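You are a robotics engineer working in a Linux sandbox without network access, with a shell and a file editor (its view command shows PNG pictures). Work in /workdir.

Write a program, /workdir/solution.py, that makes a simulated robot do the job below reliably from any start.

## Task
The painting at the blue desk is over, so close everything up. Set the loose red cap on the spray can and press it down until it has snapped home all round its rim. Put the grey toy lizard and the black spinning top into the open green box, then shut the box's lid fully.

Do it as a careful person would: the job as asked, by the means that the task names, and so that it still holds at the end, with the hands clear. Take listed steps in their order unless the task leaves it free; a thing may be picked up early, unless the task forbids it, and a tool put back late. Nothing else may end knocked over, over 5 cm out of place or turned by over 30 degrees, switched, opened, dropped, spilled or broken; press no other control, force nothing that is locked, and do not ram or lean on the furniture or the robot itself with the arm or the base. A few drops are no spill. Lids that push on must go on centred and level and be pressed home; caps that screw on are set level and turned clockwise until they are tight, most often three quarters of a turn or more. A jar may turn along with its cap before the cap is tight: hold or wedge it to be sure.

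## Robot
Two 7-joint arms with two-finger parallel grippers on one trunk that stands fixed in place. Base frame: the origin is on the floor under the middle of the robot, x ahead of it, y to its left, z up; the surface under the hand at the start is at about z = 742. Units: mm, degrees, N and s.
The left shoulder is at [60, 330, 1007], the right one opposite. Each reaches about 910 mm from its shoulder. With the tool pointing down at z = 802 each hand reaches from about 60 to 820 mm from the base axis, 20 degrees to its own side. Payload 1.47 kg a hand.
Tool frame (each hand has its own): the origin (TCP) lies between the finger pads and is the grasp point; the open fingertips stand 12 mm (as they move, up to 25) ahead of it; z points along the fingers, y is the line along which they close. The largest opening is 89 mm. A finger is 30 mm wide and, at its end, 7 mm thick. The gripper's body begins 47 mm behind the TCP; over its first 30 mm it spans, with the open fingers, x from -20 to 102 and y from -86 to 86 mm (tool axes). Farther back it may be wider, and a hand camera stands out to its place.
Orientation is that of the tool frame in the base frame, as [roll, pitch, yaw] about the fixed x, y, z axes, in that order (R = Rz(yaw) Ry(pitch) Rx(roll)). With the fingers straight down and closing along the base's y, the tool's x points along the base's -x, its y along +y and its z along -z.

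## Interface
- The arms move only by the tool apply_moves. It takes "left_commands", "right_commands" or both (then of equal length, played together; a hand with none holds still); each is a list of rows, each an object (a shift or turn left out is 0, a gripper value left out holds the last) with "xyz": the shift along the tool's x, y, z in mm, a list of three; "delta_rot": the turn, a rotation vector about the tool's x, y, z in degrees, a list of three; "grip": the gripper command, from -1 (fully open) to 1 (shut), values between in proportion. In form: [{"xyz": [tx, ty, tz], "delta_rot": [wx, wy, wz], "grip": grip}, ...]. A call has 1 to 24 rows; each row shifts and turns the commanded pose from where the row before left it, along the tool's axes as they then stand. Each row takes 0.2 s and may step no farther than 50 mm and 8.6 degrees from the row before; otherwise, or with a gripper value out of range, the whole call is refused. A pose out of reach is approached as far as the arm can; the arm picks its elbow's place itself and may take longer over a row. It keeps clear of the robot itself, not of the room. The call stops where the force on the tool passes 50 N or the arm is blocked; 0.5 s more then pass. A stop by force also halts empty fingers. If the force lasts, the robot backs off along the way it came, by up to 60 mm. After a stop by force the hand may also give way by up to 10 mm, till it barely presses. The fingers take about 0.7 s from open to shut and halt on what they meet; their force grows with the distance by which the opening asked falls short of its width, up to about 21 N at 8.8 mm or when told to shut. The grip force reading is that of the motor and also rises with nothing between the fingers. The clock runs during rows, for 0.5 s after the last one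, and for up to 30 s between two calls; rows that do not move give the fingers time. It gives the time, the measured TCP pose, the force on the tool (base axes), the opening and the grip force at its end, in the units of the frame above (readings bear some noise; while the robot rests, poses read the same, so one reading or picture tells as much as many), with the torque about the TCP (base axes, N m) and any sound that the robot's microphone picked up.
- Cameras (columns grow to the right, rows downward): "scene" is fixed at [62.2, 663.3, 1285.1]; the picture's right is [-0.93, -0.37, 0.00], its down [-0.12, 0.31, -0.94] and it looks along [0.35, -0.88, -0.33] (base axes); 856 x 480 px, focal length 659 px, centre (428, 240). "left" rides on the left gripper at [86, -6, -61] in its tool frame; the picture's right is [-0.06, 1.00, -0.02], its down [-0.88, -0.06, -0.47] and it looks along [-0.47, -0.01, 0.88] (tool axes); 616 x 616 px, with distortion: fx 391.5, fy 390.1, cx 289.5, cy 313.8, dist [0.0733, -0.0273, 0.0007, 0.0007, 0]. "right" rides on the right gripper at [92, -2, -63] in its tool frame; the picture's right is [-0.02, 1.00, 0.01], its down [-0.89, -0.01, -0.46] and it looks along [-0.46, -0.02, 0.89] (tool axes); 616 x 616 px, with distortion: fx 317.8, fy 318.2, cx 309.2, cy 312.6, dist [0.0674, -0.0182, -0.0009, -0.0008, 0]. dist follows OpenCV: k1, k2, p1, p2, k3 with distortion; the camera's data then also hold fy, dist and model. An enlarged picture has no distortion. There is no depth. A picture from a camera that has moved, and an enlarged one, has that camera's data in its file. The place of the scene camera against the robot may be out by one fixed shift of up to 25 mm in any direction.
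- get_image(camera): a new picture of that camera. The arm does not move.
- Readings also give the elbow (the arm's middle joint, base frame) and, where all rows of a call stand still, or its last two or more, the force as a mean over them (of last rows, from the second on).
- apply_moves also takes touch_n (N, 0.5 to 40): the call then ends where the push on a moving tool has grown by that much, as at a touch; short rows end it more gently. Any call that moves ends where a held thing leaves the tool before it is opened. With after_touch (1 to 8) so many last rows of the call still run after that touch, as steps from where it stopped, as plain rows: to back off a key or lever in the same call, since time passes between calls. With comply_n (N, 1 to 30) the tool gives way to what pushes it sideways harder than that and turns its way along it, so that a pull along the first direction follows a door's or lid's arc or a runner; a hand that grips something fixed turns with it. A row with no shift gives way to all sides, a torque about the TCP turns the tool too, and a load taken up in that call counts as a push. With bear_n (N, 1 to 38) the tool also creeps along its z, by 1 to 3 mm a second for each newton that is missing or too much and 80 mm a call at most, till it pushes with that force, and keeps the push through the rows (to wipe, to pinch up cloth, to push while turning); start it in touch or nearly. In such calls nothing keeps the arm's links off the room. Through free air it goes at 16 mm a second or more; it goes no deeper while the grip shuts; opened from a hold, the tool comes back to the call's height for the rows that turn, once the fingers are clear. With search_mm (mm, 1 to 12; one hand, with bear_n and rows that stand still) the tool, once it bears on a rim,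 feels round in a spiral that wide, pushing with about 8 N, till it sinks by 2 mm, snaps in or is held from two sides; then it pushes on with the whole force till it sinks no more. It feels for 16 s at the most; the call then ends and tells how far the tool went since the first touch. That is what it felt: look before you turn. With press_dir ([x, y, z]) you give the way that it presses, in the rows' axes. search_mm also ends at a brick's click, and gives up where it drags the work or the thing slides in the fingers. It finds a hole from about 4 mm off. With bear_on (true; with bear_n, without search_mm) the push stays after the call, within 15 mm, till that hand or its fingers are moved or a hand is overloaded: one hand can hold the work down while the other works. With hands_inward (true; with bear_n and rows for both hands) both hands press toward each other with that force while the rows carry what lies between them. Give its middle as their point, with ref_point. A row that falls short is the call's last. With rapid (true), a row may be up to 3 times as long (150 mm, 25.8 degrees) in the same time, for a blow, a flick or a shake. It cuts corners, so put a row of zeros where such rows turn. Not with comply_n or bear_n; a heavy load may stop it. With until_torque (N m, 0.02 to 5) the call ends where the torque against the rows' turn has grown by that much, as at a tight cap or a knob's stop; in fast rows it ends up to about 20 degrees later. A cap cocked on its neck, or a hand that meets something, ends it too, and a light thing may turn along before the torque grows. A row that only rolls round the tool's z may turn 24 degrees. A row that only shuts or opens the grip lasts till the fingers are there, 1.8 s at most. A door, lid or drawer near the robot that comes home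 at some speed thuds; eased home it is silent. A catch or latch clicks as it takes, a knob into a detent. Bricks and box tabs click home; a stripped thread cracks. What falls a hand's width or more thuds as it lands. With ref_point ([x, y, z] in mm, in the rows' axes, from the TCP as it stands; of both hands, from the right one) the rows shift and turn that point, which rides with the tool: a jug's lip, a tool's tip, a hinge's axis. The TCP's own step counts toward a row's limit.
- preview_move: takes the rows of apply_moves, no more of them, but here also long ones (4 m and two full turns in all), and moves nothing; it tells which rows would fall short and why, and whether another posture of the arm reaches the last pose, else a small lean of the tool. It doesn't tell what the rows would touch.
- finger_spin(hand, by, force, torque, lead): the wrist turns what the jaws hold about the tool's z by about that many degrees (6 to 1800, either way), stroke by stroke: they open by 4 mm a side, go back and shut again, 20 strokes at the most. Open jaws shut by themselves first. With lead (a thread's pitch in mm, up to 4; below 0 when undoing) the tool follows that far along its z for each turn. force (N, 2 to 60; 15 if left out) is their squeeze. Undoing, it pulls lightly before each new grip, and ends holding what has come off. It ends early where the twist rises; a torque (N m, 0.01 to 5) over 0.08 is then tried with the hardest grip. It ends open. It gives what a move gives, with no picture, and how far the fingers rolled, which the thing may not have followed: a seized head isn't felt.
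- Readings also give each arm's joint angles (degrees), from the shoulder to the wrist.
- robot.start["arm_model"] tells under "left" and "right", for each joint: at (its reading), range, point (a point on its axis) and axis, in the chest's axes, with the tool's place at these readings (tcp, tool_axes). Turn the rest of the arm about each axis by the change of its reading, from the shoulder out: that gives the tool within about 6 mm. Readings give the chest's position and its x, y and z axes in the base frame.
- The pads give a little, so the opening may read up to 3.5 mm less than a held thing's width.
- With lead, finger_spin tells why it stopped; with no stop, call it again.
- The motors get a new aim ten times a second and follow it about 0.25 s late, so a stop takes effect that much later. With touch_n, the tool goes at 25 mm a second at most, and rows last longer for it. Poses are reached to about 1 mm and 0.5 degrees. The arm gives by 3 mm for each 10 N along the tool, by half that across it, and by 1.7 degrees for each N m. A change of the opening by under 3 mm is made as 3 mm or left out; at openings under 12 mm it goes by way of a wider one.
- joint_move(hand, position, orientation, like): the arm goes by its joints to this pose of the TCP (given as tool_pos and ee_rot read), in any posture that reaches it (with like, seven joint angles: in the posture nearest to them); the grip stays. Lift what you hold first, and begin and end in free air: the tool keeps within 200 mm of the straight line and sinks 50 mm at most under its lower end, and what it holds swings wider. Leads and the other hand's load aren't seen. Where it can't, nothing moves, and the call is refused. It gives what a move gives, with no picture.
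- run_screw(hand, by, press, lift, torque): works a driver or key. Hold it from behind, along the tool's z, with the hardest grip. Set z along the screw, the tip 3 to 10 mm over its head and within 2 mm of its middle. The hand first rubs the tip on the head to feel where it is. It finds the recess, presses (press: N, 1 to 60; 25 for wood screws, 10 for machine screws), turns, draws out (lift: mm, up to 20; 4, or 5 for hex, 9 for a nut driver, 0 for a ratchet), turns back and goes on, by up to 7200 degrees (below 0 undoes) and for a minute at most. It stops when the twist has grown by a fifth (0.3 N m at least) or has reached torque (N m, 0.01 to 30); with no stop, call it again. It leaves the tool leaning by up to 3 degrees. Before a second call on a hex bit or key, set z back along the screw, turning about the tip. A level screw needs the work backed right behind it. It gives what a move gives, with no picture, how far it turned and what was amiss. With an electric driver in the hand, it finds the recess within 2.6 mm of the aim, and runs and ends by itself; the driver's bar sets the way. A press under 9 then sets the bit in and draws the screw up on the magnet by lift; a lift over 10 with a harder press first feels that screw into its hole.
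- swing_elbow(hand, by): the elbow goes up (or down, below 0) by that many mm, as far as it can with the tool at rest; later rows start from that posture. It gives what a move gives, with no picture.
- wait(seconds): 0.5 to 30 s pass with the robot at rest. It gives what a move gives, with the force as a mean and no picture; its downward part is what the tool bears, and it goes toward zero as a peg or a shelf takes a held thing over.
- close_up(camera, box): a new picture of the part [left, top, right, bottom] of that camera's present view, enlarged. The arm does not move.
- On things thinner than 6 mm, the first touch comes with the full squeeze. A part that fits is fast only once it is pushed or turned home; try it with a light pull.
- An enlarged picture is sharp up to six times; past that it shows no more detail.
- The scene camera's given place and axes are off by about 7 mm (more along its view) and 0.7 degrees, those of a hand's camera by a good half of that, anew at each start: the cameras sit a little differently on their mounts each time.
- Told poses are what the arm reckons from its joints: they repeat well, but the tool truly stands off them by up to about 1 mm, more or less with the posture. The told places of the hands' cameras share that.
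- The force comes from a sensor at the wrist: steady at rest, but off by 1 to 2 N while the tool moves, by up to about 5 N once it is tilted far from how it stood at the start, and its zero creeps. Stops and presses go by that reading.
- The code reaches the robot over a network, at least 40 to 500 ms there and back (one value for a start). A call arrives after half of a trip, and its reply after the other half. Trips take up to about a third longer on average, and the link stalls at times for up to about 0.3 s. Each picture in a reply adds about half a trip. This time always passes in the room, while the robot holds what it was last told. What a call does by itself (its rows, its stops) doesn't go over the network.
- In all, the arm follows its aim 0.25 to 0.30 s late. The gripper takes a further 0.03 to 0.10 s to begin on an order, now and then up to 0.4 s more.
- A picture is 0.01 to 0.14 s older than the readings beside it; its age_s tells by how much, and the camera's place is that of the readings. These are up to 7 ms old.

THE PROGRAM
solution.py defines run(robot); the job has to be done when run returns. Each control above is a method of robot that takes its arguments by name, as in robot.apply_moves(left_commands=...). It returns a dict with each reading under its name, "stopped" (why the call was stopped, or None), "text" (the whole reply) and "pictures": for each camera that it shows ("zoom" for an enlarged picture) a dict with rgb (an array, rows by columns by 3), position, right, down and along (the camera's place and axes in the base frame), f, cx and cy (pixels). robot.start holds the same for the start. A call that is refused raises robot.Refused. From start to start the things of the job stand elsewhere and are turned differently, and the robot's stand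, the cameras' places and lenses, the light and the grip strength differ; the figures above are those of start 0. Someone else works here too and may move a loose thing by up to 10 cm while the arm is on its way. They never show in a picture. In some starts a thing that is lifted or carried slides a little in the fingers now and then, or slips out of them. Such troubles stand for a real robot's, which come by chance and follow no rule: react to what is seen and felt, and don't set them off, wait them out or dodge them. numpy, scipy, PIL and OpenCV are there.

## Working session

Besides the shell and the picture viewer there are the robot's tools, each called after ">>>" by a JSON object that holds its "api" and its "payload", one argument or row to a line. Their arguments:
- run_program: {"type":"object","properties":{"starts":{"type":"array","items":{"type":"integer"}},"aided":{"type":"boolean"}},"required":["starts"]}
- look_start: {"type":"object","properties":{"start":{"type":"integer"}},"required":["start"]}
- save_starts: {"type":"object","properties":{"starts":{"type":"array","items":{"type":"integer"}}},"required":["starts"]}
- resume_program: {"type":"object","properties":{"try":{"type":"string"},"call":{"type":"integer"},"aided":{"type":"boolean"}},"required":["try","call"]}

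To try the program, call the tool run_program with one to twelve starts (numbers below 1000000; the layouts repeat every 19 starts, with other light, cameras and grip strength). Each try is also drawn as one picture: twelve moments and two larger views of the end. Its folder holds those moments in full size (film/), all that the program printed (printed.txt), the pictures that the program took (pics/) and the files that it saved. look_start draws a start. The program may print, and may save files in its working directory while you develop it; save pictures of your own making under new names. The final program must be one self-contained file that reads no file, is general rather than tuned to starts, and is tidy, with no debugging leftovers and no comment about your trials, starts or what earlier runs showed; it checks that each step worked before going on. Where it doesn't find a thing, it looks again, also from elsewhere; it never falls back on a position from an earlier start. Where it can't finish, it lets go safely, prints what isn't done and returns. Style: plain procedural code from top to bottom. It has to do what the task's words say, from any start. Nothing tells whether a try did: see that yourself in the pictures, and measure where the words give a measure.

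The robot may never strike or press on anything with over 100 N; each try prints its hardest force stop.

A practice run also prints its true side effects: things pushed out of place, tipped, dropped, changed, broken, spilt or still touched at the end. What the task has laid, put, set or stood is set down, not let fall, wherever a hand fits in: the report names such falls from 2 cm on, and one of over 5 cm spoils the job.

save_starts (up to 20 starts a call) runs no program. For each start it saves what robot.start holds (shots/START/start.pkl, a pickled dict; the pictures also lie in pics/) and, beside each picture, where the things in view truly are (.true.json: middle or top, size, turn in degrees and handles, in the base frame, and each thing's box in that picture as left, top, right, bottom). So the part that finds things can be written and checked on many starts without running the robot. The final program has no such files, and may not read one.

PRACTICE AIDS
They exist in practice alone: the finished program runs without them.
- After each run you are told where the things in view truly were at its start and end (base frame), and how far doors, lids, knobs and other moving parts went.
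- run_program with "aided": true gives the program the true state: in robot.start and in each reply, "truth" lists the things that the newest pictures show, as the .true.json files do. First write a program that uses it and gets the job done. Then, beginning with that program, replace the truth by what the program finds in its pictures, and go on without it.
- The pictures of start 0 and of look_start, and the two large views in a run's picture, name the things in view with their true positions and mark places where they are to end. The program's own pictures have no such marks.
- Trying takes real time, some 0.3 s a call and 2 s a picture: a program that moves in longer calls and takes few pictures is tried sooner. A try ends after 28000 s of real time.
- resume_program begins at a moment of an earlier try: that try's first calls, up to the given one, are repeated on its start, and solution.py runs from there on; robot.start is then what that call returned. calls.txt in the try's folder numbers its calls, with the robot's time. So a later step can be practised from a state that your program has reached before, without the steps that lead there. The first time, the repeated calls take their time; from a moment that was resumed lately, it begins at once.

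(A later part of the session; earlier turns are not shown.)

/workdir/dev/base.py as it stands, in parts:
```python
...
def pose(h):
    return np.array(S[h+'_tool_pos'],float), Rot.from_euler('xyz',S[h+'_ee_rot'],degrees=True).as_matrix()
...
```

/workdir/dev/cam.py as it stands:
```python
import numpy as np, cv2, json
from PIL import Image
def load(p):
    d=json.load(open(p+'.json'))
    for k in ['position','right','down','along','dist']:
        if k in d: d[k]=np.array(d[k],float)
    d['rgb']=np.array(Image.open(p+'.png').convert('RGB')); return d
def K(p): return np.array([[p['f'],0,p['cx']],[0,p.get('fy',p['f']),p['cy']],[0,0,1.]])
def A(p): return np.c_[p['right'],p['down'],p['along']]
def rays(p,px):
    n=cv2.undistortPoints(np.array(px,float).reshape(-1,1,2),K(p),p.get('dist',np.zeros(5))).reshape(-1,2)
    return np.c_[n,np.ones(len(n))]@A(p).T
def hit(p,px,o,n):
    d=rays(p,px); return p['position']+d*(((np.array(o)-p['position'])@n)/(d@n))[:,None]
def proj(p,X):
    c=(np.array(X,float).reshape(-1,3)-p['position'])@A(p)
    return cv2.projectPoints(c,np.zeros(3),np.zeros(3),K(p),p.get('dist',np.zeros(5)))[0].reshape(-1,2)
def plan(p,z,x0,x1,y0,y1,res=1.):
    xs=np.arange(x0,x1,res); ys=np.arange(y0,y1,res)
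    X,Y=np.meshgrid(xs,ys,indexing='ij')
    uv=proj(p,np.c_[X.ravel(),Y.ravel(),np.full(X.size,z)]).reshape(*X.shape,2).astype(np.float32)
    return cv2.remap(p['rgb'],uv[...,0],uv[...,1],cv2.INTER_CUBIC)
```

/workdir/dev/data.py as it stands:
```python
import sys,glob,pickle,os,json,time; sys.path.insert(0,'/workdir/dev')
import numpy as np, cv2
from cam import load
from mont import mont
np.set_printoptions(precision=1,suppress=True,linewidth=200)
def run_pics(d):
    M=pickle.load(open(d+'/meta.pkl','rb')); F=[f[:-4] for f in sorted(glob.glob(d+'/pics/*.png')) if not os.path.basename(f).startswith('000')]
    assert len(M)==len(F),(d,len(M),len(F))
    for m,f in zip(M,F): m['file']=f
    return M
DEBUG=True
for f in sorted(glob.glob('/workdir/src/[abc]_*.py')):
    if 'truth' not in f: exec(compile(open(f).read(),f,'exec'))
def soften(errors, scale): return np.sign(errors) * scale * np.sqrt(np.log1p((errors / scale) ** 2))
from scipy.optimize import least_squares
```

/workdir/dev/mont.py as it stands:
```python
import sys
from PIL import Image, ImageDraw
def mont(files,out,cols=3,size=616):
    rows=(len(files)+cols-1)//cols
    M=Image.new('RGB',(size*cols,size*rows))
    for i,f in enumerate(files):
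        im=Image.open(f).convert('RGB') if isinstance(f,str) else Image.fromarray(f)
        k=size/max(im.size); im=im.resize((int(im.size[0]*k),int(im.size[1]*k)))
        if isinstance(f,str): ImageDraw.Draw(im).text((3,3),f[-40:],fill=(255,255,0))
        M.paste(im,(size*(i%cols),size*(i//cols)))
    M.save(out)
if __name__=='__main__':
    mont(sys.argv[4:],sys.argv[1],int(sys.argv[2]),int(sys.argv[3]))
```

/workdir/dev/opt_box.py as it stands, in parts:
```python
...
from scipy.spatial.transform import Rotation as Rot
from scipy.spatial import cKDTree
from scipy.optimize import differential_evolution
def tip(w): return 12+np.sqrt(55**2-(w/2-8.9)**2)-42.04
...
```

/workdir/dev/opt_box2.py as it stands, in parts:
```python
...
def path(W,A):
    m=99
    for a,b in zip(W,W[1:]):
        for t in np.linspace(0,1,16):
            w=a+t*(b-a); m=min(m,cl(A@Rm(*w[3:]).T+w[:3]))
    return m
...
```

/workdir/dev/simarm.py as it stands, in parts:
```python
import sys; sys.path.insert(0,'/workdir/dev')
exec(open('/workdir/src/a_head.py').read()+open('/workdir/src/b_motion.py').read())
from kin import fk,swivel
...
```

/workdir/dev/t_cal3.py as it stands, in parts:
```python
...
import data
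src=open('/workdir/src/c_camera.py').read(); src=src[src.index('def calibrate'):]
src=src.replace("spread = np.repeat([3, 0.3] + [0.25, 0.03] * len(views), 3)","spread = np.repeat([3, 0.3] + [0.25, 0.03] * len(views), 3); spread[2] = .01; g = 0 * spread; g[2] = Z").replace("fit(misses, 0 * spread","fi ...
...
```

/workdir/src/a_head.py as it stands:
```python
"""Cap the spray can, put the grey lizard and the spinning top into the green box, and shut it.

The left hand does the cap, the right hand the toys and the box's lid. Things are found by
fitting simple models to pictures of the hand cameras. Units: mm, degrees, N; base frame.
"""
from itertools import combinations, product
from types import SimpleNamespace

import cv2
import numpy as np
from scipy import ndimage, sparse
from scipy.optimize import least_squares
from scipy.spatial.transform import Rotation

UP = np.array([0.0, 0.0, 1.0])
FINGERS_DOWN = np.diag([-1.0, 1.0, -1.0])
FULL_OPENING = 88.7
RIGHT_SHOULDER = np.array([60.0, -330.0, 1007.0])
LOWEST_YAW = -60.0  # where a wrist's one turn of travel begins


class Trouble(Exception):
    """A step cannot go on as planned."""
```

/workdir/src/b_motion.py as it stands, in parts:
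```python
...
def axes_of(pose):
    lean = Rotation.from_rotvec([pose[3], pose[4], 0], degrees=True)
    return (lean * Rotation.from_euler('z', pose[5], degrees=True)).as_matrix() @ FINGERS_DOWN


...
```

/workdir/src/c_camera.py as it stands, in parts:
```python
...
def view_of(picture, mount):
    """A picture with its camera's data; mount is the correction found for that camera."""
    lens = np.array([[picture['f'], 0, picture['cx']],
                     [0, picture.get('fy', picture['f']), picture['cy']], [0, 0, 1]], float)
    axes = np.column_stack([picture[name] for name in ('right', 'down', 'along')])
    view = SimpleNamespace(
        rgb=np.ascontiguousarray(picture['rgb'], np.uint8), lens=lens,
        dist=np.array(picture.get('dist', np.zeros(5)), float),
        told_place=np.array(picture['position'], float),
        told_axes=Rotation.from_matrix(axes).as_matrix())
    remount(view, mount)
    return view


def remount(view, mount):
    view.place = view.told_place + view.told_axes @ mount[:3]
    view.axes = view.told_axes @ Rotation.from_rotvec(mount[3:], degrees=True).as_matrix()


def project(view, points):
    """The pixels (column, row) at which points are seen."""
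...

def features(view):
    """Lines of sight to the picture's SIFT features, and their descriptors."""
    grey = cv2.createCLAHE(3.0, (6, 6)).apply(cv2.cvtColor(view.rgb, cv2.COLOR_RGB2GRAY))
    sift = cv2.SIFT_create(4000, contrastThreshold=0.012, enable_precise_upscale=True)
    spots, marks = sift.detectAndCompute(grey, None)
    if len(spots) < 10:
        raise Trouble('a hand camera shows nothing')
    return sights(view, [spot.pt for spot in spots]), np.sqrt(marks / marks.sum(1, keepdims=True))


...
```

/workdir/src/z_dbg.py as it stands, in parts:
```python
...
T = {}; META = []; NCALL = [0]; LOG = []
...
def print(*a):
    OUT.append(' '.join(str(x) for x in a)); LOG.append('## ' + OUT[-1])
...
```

View /workdir/v/a.png

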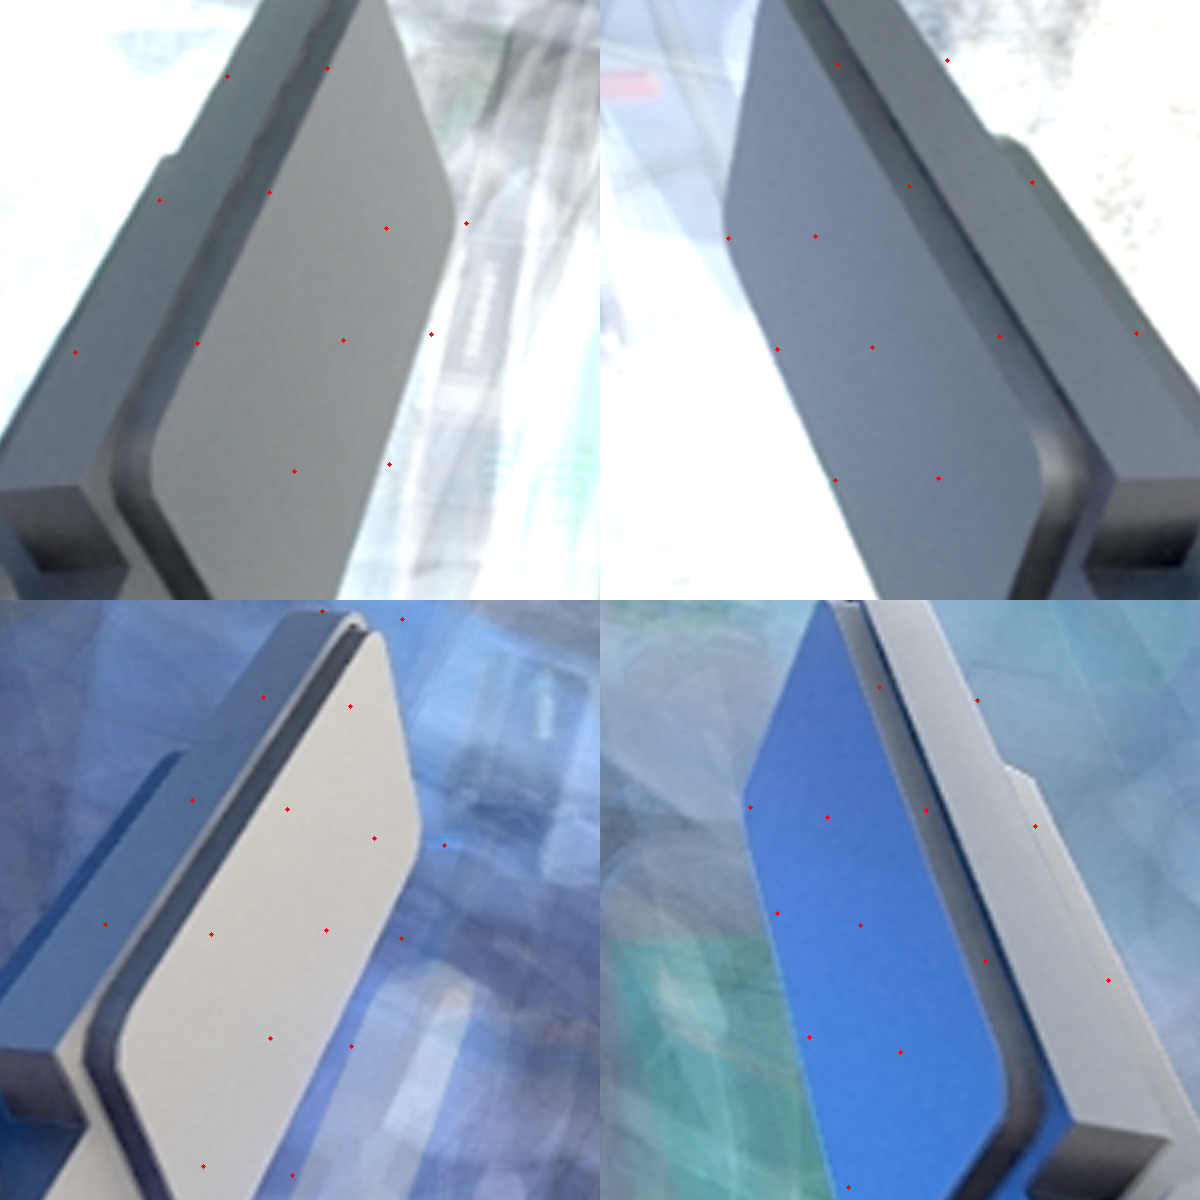

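```bash
cd /workdir; cp src/c_camera.py dev/sift_camera.py; python - <<'E'
s=open('src/c_camera.py').read()
s=s[:s.index('def features(')]+'''def edges_of(rgb):
    """A search tree of the picture's edge points, by place and direction."""
    shade = cv2.GaussianBlur(np.sqrt(np.float32(rgb) + 8), (0, 0), 1.1)
    slope = cv2.Sobel(shade, -1, 1, 0) + 1j * cv2.Sobel(shade, -1, 0, 1)
    slope = np.sqrt((slope ** 2).sum(2))
    steep = np.abs(slope)
    spots = np.array(np.nonzero(steep > 3 * np.percentile(steep, 25)))
    here = steep[tuple(spots)]
    across = slope[tuple(spots)] / here
    step = np.array([across.imag, across.real])
    before, after = (ndimage.map_coordinates(steep, spots + s * step, order=1) for s in (-1, 1))
    peak = (here > before) & (here > after) & (before * after > 0)
    rows, columns = spots + step * (after - before) / (4 * here - 2 * (after + before) + 1e-9)
    return cKDTree(edge_keys(columns + 1j * rows, across)[peak])


def edge_keys(pixel, across):
    return np.stack([pixel.real, pixel.imag, 5 * (across ** 2).real, 5 * (across ** 2).imag], -1)


def gaps(view, dashes):
    """Pixels from each dash (a pair of points) to the nearest edge that runs like it."""
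    ends = project(view, dashes) @ [1, 1j]
    middle, across = ends.mean(-1), 1j * np.exp(1j * np.angle(ends[..., 1] - ends[..., 0]))
    far, which = view.edges.query(edge_keys(middle, across), distance_upper_bound=6)
    nearest = view.edges.data[which % view.edges.n, :2] @ [1, 1j]
    return np.where(far < 6, ((nearest - middle) / across).real, 99)


def dashed(start, end, count):
    line = np.linspace(start, end, count + 1)
    return np.stack([line[:-1], line[1:]], 1)
'''
s=s.replace("    remount(view, mount)\n    return view","    view.edges = edges_of(view.rgb)\n    remount(view, mount)\n    return view")
open('src/c_camera.py','w').write(s)
s=open('src/a_head.py').read().replace('from scipy.optimize import least_squares\n','from scipy.spatial import cKDTree\n')
open('src/a_head.py','w').write(s)
E
cd dev; export OMP_NUM_THREADS=1; cat > t_edge.py <<'E'
from data import *
ims=[]
for d,hand,tag,k in (('10','left','survey',0),('4','left','cap_at',0),('6','left','survey',3),('10','right','toys',1),('6','right','spinning top_hover',0),('14','right','spinning top_front',0)):
    m=[m for m in run_pics('/workdir/runs/015_start'+d) if m['hand']==hand and m['tag']==tag][k]
    t=time.time(); v=view_of(load(m['file']),np.zeros(6)); print(v.edges.n,time.time()-t)
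    im=v.rgb.copy(); q=v.edges.data[:,:2].round().astype(int).clip(0,615); im[q[:,1],q[:,0]]=(255,255,0); ims.append(im)
mont(ims,'/workdir/v/a.png',3,616)
E
python t_edge.py
```

```text
34988 0.11134648323059082
24690 0.06707143783569336
41039 0.07765984535217285
32073 0.07371878623962402
26384 0.06749391555786133
29354 0.0680689811706543
```

View /workdir/v/a.png

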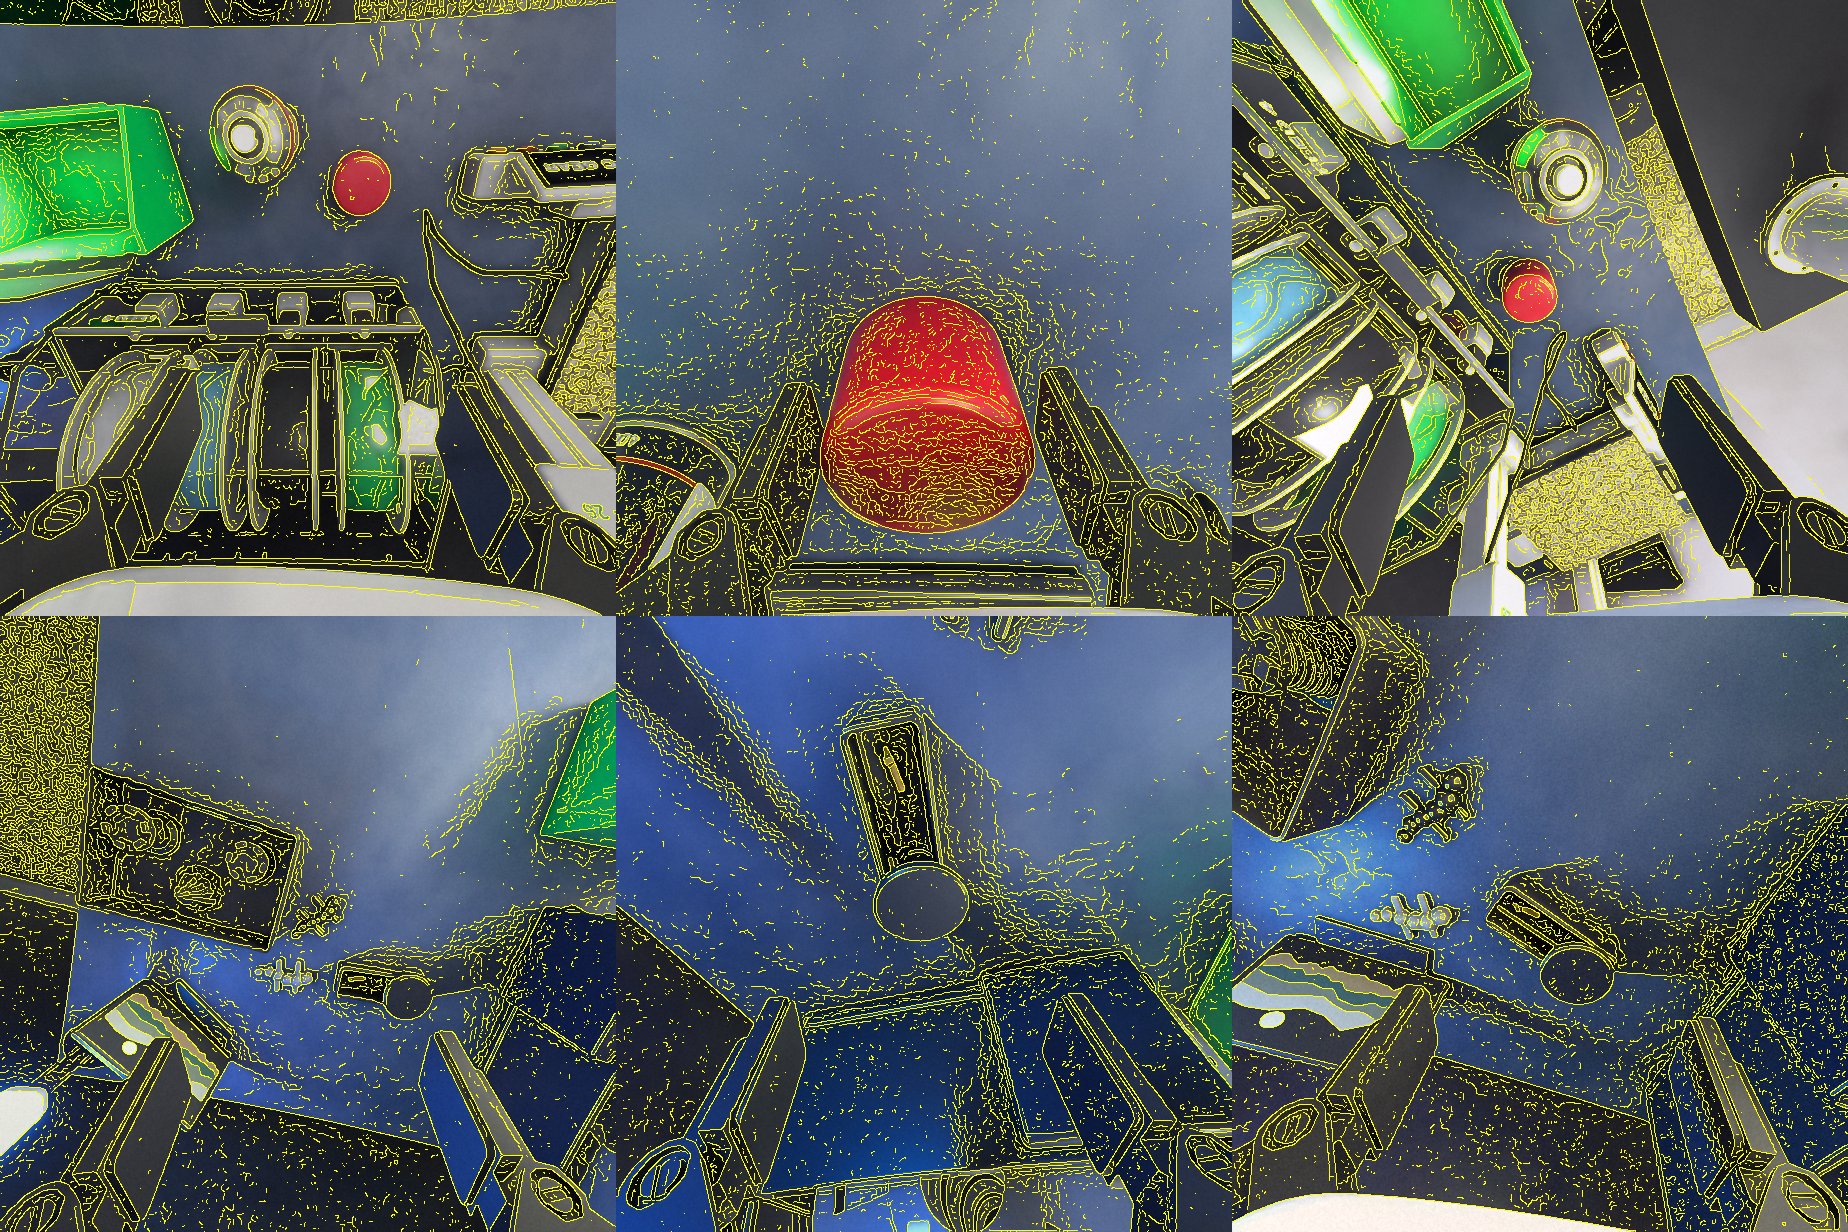

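```bash
cd /workdir; python - <<'E'
s=open('src/c_camera.py').read()
i=s.index('def edges_of('); j=s.index('def edge_keys')
s=s[:i]+'''def edges_of(rgb):
    """A search tree of the picture's edge points, by place and direction."""
    shade = cv2.GaussianBlur(np.sqrt(np.float32(rgb) + 25), (0, 0), 1.1)
    slope = cv2.Sobel(shade, -1, 1, 0) + 1j * cv2.Sobel(shade, -1, 0, 1)
    slope = np.sqrt((slope ** 2).sum(2))
    steep, across = np.abs(slope), np.exp(1j * np.angle(slope))
    grid, step = np.indices(steep.shape), np.array([across.imag, across.real])
    before, after, far_before, far_after = (
        ndimage.map_coordinates(steep, grid + s * step, order=1, cval=99) for s in (-1, 1, -3, 3))
    crest = (steep > before) & (steep > after)
    crest &= steep - np.minimum(far_before, far_after) > 2.5 * np.percentile(steep, 25)
    chains = ndimage.label(crest, np.ones((3, 3)))[0]
    crest &= np.bincount(chains.ravel())[chains] > 10
    rows, columns = grid + step * (after - before) / (4 * steep - 2 * (after + before) + 1e-9)
    return cKDTree(edge_keys(columns + 1j * rows, across)[crest])


'''+s[j:]
open('src/c_camera.py','w').write(s)
E
cd dev; export OMP_NUM_THREADS=1; sed -i "s/3,616)/3,500)/" t_edge.py; python t_edge.py
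```

```text
24037 0.1465306282043457
9414 0.12131237983703613
29231 0.1358027458190918
15960 0.129133939743042
11347 0.12454485893249512
12484 0.1265730857849121
```

View /workdir/v/a.png

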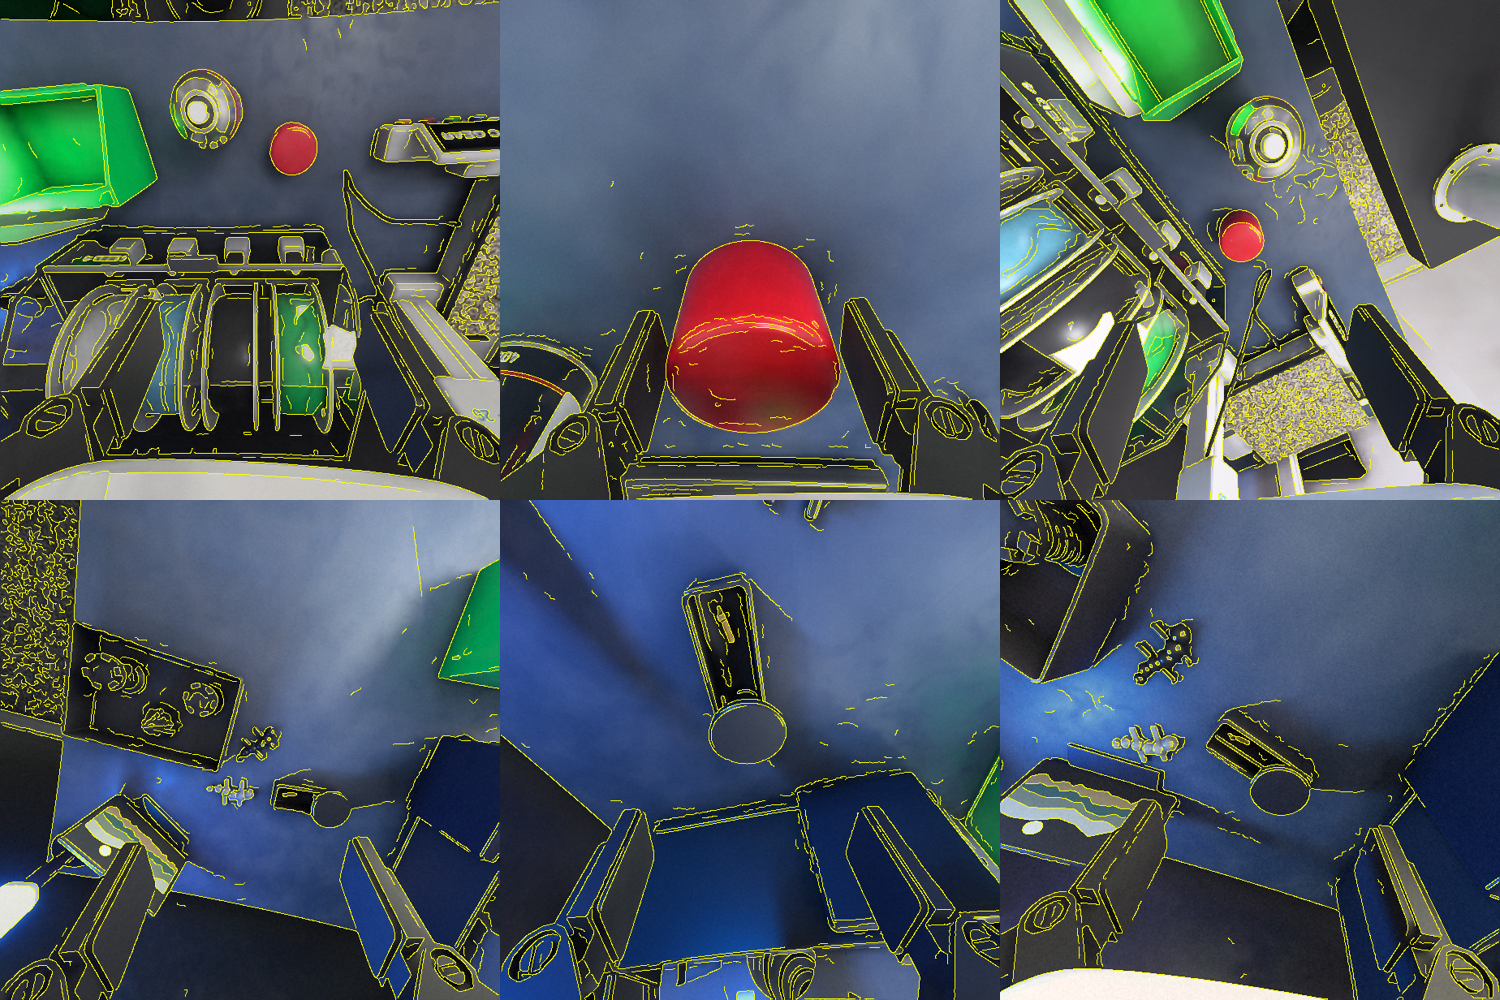

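```bash
cd /workdir/dev; export OMP_NUM_THREADS=1; cp mounts.pkl mounts_sift.pkl; cat >> data.py <<'E'
_C={}
def view(m,mount=np.zeros(6)):
    f=m['file']+'.view'
    if os.path.exists(f): v=pickle.load(open(f,'rb'))
    else:
        v=view_of(load(m['file']),mount); pickle.dump(v,open(f,'wb'))
    remount(v,mount); v.pose=m['pose']; v.opening=m['width']; v.tag=m['tag']; v.truth=m['truth']; return v
def draw(v,dashes,k=2,size=260,im=None,col=None):
    im=cv2.resize(v.rgb,None,fx=k,fy=k,interpolation=cv2.INTER_CUBIC); im=np.uint8((im/255.)**.7*255)
    q=project(v,dashes.mean(1))*k+(k-1)/2
    for a,g in zip(q,gaps(v,dashes)): cv2.circle(im,tuple(int(x*16) for x in a),20,(0,255,0) if abs(g)<1 else (255,0,255),-1,cv2.LINE_AA,4)
    c=((q.min(0)+q.max(0))/2).astype(int).clip(size,616*k-size)
    return im[c[1]-size:c[1]+size,c[0]-size:c[0]+size].copy()
E
cat > t_fing2.py <<'E'
from data import *
MO=pickle.load(open('mounts_sift.pkl','rb'))
def model(p):
    a,a2,h,zt,zb,t=p
    one=np.concatenate([dashed((-a2,h,8),(-a2,h,-22),6),dashed((a,h,8),(a,h,-22),6),dashed((-11,h,zt),(11,h,zt),6),dashed((-11,h,zb),(11,h,zb),4),dashed((15,h+t,10),(15,h+t,3),3)])
    return np.r_[one,one*[1,-1,1]]
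p0=np.array([14,14,44.35,12,-25,6.])
def miss(V,mount,F):
    for v in V: remount(v,mount)
    return np.concatenate([gaps(v,F@axes_of(v.pose).T+v.pose[:3]) for v in V])
S=[]
G=np.mgrid[-8:8.1,-8:8.1,-18:18.1:1.5].reshape(3,-1).T
for (d,hand),ms in MO.items():
    V=[view(m) for m in run_pics(d) if m['hand']==hand and m['tag']=='survey']
    t=time.time()
    sc=np.mean([np.exp(-(gaps(v,model(p0)@axes_of(v.pose).T+v.pose[:3]-(G@v.axes.T)[:,None,None])/2.5)**2).mean(1) for v in V[::2]],0)
    g=G[sc.argmax()]
    x=fit(lambda x:miss(V,x[:6],model(x[6:])),np.r_[g,ms[3:],p0],[3,3,3,.01,.01,.01,.3,.3,.001,.001,2,1],3,.7)
    e=miss(V,x[:6],model(x[6:]))
    print(d[-7:],hand[0],g,'%.2f %.2f'%(sc.max(),sc[np.linalg.norm(G-g,axis=1)>4].max()),x[:3],x[:3]-ms[:3],x[6:],(np.abs(e)<1).reshape(12,-1).mean(0)[[2,8,14,19,23]],'%.1fs'%(time.time()-t))
E
python t_fing2.py
```

```text
_start0 l [ 1.   0.  13.5] 0.32 0.32 [ 0.9  0.  13.3] [0.3 2.7 4.4] [ 14.   14.5  44.3  12.  -25.    5.2] [0.1 0.6 0.3 0.  0.3] 0.8s
_start0 r [0. 2. 0.] 0.62 0.51 [1.  1.8 0.2] [-0.4  0.   0.8] [ 14.2  14.5  44.3  12.  -24.9   7.2] [0.6 0.6 0.5 0.6 0.5] 0.8s
_start1 l [2.  3.  4.5] 0.60 0.47 [1.9 2.4 4.5] [0.2 0.5 0. ] [ 13.9  15.1  44.3  12.  -25.2   6.8] [0.8 0.8 0.8 0.6 0.8] 0.8s
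_start1 r [-4.  0.  6.] 0.57 0.42 [-3.   0.   5.7] [-5.1  2.8 -1.7] [ 14.3  15.   44.3  12.  -25.4   7.4] [0.6 0.6 0.8 0.2 0.5] 0.8s
start10 l [-4.   8.  -4.5] 0.63 0.43 [-3.5  8.  -5.1] [-2.9  7.2 -7.4] [ 14.3  14.7  44.3  12.  -25.6   7.1] [0.8 0.7 0.6 0.5 0.8] 0.8s
start10 r [-2. -2.  0.] 0.66 0.54 [-1.3 -1.7  0. ] [-1.1 -0.7  3. ] [ 14.8  14.4  44.3  12.  -25.2   7.7] [0.9 0.8 0.9 0.7 0.8] 0.8s
start11 l [-4.  -1.   1.5] 0.51 0.48 [-4.3 -0.8  1.7] [-0.2  0.4 -0.3] [ 14.4  14.7  44.3  12.  -25.4   7.2] [0.7 0.4 0.8 0.2 0.7] 0.8s
start11 r [-2.  6.  3.] 0.55 0.44 [-2.1  5.6  3. ] [-1.   4.2 -4. ] [ 13.7  15.4  44.3  12.  -25.4   6.9] [0.8 0.8 0.8 0.  0.6] 0.8s
start14 l [ 3. -2.  3.] 0.58 0.50 [ 2.7 -1.7  3.3] [ 0.6 -0.8  3.8] [ 14.2  14.8  44.3  12.  -25.3   7.4] [0.6 0.7 0.8 0.5 0.6] 0.8s
start14 r [ 5.  -1.  -1.5] 0.65 0.48 [ 4.6 -1.1 -2. ] [1.8 1.6 1.4] [ 13.9  15.3  44.3  12.  -25.3   7. ] [0.8 0.8 0.8 0.8 0.8] 0.9s
_start4 l [ 1.  1. -3.] 0.67 0.49 [ 0.4  1.6 -3.7] [ 0.4  0.3 -0.4] [ 14.2  15.1  44.3  12.  -25.1   7.1] [0.8 0.8 0.9 0.8 0.9] 0.8s
_start4 r [-5. -2. 12.] 0.42 0.37 [-4.7 -1.9 11.7] [-2.8 -1.4  0.9] [ 14.1  14.9  44.3  12.  -25.    7.3] [0.8 0.5 0.8 0.  0.8] 0.8s
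_start5 l [-5.   5.  -4.5] 0.72 0.49 [-4.7  5.1 -4.6] [-0.5  0.8 -0.2] [ 14.4  14.7  44.4  12.  -25.1   7.3] [1.  1.  0.6 0.3 1. ] 0.8s
_start5 r [-3.   2.   7.5] 0.52 0.44 [-2.5  1.7  6.9] [-0.3 -0.5  4.1] [ 14.3  15.   44.4  12.  -25.4   7.3] [0.7 0.8 0.9 0.4 0.8] 0.8s
_start6 l [-2.  3.  0.] 0.72 0.54 [-2.4  2.8  0.6] [-1.3  0.3 -0.3] [ 14.1  15.   44.3  12.  -25.2   7.2] [0.9 0.7 0.8 0.8 0.8] 0.8s
_start6 r [-3.  2. -3.] 0.60 0.51 [-2.2  1.5 -2.6] [-1.5  1.1 -0.9] [ 14.4  14.8  44.4  12.  -25.6   7.4] [0.7 0.7 0.4 0.4 0.6] 0.8s
```

```bash
cd /workdir/dev; export OMP_NUM_THREADS=1; python - <<'E'
s=open('t_fing2.py').read()
s=s.replace("[14,14,44.35,12,-25,6.]","[14.25,15,44.35,12,-25.2,7.2]").replace("-8:8.1,-8:8.1,-18:18.1:1.5","-12:12.1,-12:12.1,-24:24.1:1.5").replace("np.r_[g,ms[3:],p0],[3,3,3,.01,.01,.01,.3,.3,.001,.001,2,1]","np.r_[g,0,0,0,p0],[3,3,3,.3,.3,.3,.001,.001,.001,.001,.001,.001]").replace("x[:3]-ms[:3],x[6:]","x[3:6]*10,ms[3:]*10").replace("S=[]","ims=[]")
s+='''    if d[-2:]+hand in ('t0left','t4right','11right'): ims+=[draw(v,model(p0)@axes_of(v.pose).T+v.pose[:3],2,420)[200:-200] for v in V[3:5]]
Image=cv2.imwrite('/workdir/v/a.png',np.vstack([np.hstack(ims[i:i+2]) for i in (0,2,4)])[...,::-1])
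'''
open('t_fing2.py','w').write(s)
E
python t_fing2.py
```

```text
_start0 l [ 0. -1. 12.] 0.38 0.34 [ 0.1 -1.2 12. ] [2.  1.5 4.1] [-0.7  2.   0.8] [0.1 0.3 0.3 0.  0.2] 2.0s
_start0 r [0. 2. 0.] 0.72 0.49 [ 0.5  2.1 -0. ] [-0.1  0.2  2.4] [-0.1 -2.1  4.4] [0.8 0.7 0.6 0.5 0.5] 1.9s
_start1 l [2.  2.  4.5] 0.71 0.53 [1.7 2.2 4.2] [-1.6  1.4  0.9] [-2.3  0.7  1.2] [0.7 0.8 0.8 0.6 0.9] 1.9s
_start1 r [-4.  0.  6.] 0.76 0.43 [-3.7 -0.2  6. ] [ 1.  -0.9  0.8] [ 3.1 -3.7  2.5] [0.6 0.6 0.7 0.3 0.7] 1.8s
start10 l [-4.  8. -6.] 0.75 0.58 [-4.2  8.1 -5.3] [-1.   1.   0.2] [-2.4 -1.   1.6] [0.8 0.8 0.7 0.7 0.8] 2.0s
start10 r [-2. -2.  0.] 0.75 0.57 [-1.5 -1.7  0.5] [-0.5 -0.3  1.3] [ 2.4 -1.3  1.7] [0.9 0.8 0.9 0.6 0.8] 2.0s
start11 l [-4.  -1.   1.5] 0.60 0.48 [-4.5 -0.7  2. ] [ 0.6  1.  -0.5] [1.2 0.5 0.4] [0.7 0.4 0.8 0.2 0.7] 1.8s
start11 r [-2.  6.  3.] 0.64 0.49 [-1.8  5.7  2.5] [0.7 0.6 4. ] [-2.6  1.5  2.3] [0.8 0.7 0.8 0.  0.6] 1.8s
start14 l [ 3. -2.  3.] 0.67 0.52 [ 2.8 -1.8  3.5] [-1.6  2.6  1. ] [-0.5  3.3  1.6] [0.6 0.7 0.6 0.6 0.6] 2.0s
start14 r [ 5. -1. -3.] 0.77 0.50 [ 4.9 -0.9 -2.4] [ 0.4 -1.1 -2.5] [-2.1 -0.4 -3.4] [0.8 0.8 0.8 0.8 0.8] 2.0s
_start4 l [ 1.  1. -3.] 0.76 0.51 [ 0.8  1.4 -3.7] [1.3 1.6 1.2] [2.6 3.7 1.7] [0.8 0.9 0.9 0.8 0.8] 1.9s
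_start4 r [-5. -2. 12.] 0.49 0.39 [-4.9 -2.3 12.1] [0.2 1.  0.2] [ 3.2 -1.1 -1.5] [0.6 0.7 0.8 0.  0.8] 1.9s
_start5 l [-5.   5.  -4.5] 0.85 0.53 [-5.1  5.2 -4.3] [-1.3  0.6 -1.4] [-1.5 -1.3 -1.6] [1.  1.  0.7 0.4 1. ] 2.0s
_start5 r [-3.   2.   7.5] 0.58 0.52 [-3.   1.8  7. ] [-0.2 -1.4  2. ] [-0.8 -3.6  3.1] [0.8 0.8 0.9 0.3 0.8] 1.9s
_start6 l [-2.  3.  0.] 0.86 0.50 [-2.4  3.2  0.5] [-0.4  1.6 -1.2] [-2.7  0.9 -1.8] [0.9 0.8 0.8 0.8 0.8] 2.0s
_start6 r [-3.  2. -3.] 0.70 0.51 [-3.2  1.8 -2.2] [ 0.  -0.9 -0.1] [-1.9 -5.6 -0. ] [0.6 0.7 0.4 0.5 0.6] 2.2s
```

View /workdir/v/a.png

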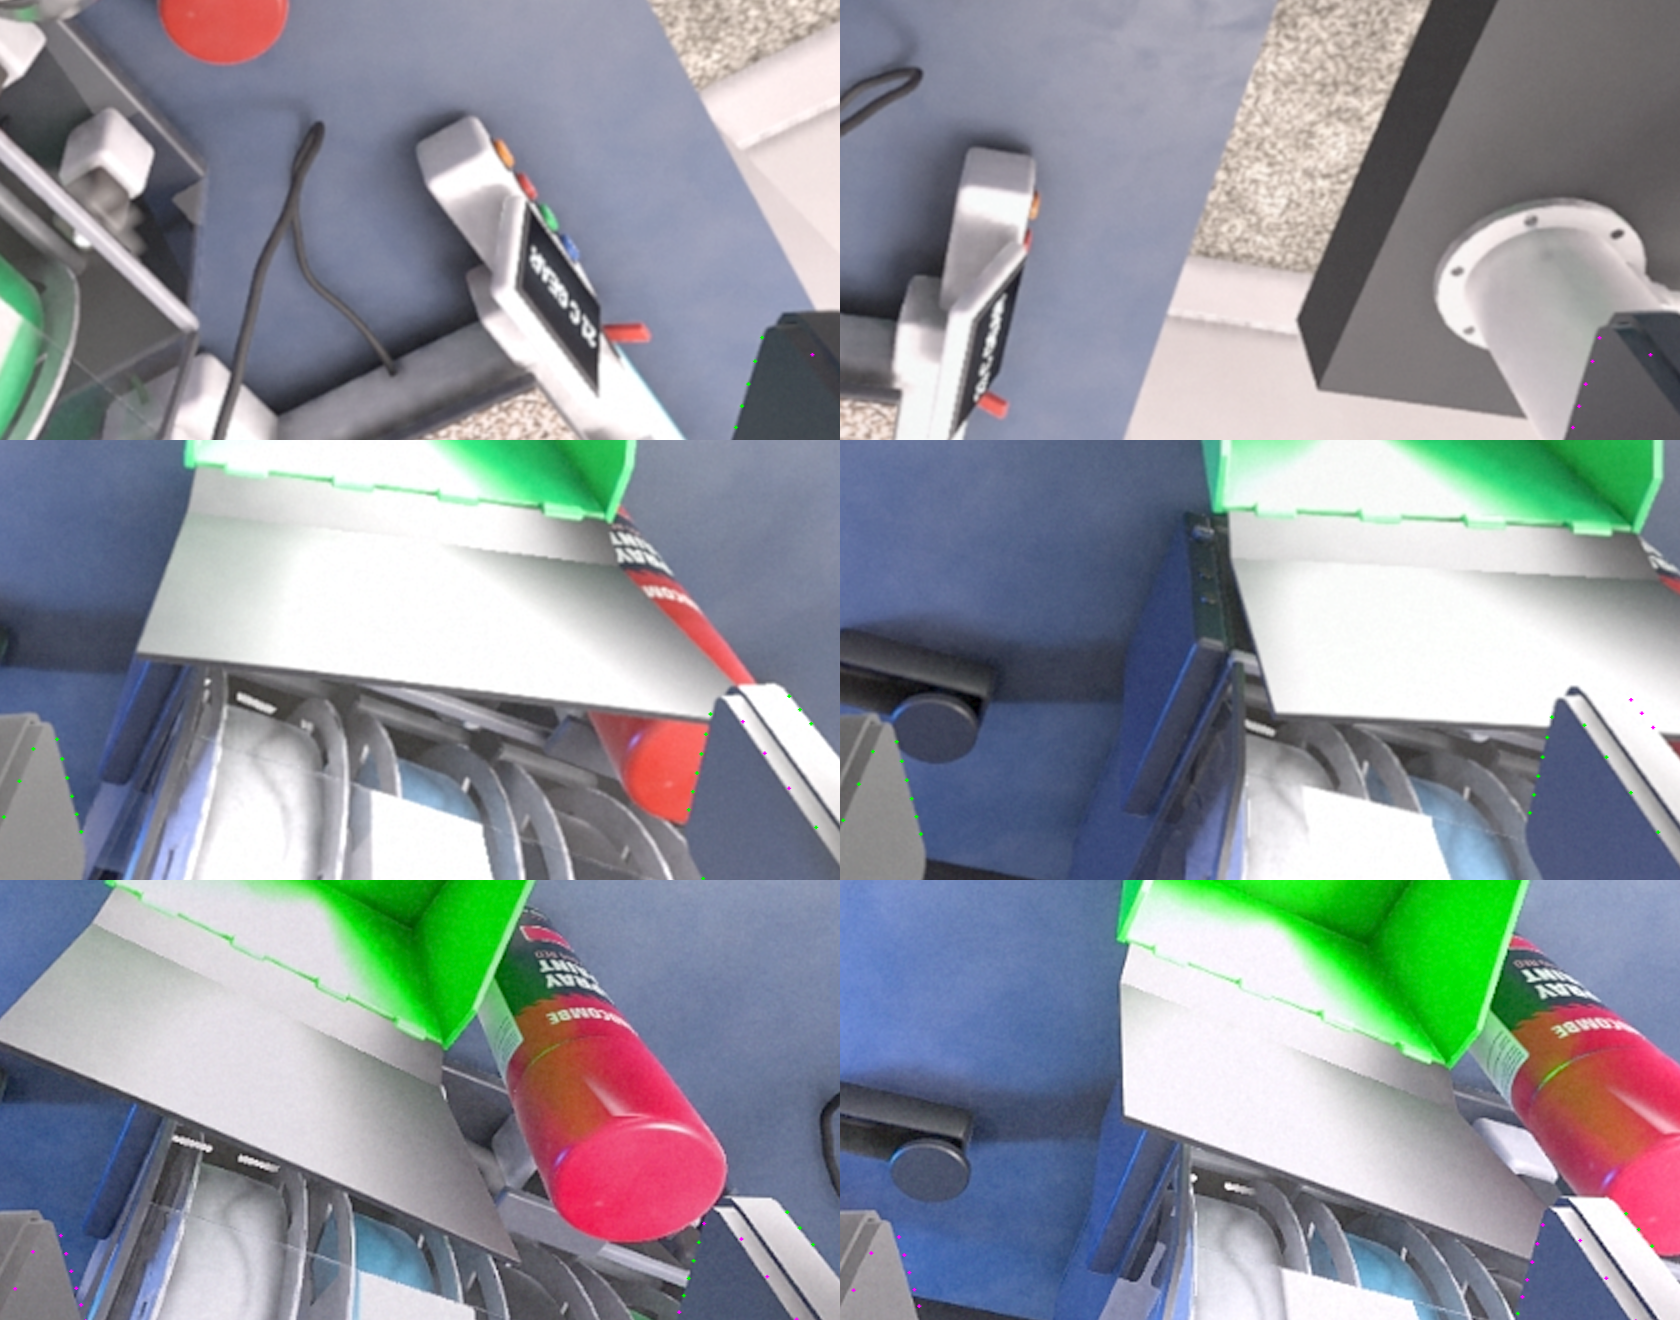

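```bash
cd /workdir/dev; export OMP_NUM_THREADS=1; python - <<'E'
from data import *
for d,hand in (('0','left'),('4','right'),('5','left')):
    V=[view(m) for m in run_pics('/workdir/runs/015_start'+d) if m['hand']==hand and m['tag']=='survey']
    A=[axes_of(v.pose).T@v.axes for v in V]
    print(d,*[(v.place-v.pose[:3])@axes_of(v.pose) for v in V]); print('   ',*[Rotation.from_matrix(a@A[0].T).as_rotvec(degrees=True)*10 for a in A], [v.opening for v in V])
E
sed -i 's/2,420)\[200:-200\]/2,616)[680:1120,100:1200]/; s/V\[3:5\]/V[3:4]/; s/np.vstack(\[np.hstack(ims\[i:i+2\]) for i in (0,2,4)\])/np.vstack(ims)/' t_fing2.py; python t_fing2.py >/dev/null
```

```text
0 [ 86.4  -6.4 -60.6] [ 85.5  -6.  -59.8] [ 87.6  -5.1 -60.3] [ 86.6  -5.7 -60.3] [ 86.7  -6.3 -60.5] [ 86.5  -5.9 -60.3]
    [0. 0. 0.] [0.1 2.2 1.2] [1.5 0.2 1.4] [0.7 1.  1.1] [0.8 1.6 0.8] [0.9 3.1 3. ] [88.7, 88.7, 88.7, 88.7, 88.7, 88.7]
4 [ 88.9   2.1 -63.8] [ 88.8   1.8 -64.1] [ 88.9   1.6 -63.8] [ 89.    1.3 -64.1] [ 89.1   1.1 -64. ] [ 89.    1.8 -63.4]
    [0. 0. 0.] [-0.5  0.1 -0.7] [-0.4  0.2 -1.6] [-0.8 -0.  -1.1] [-0.9  0.  -1.2] [-1.3 -0.7 -0.5] [88.7, 88.7, 88.7, 88.7, 88.7, 88.7]
5 [ 90.4   4.8 -66.6] [ 90.4   4.8 -66. ] [ 90.2   5.  -66.8] [ 90.2   5.1 -66.6] [ 90.3   5.2 -66.2] [ 90.4   4.8 -66. ]
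    [0. 0. 0.] [ 0.4  0.8 -0.8] [0.  1.3 0. ] [0.4 1.2 0.4] [0.9 1.5 0.1] [0.3 1.5 0.1] [88.8, 88.8, 88.8, 88.8, 88.8, 88.8]
```

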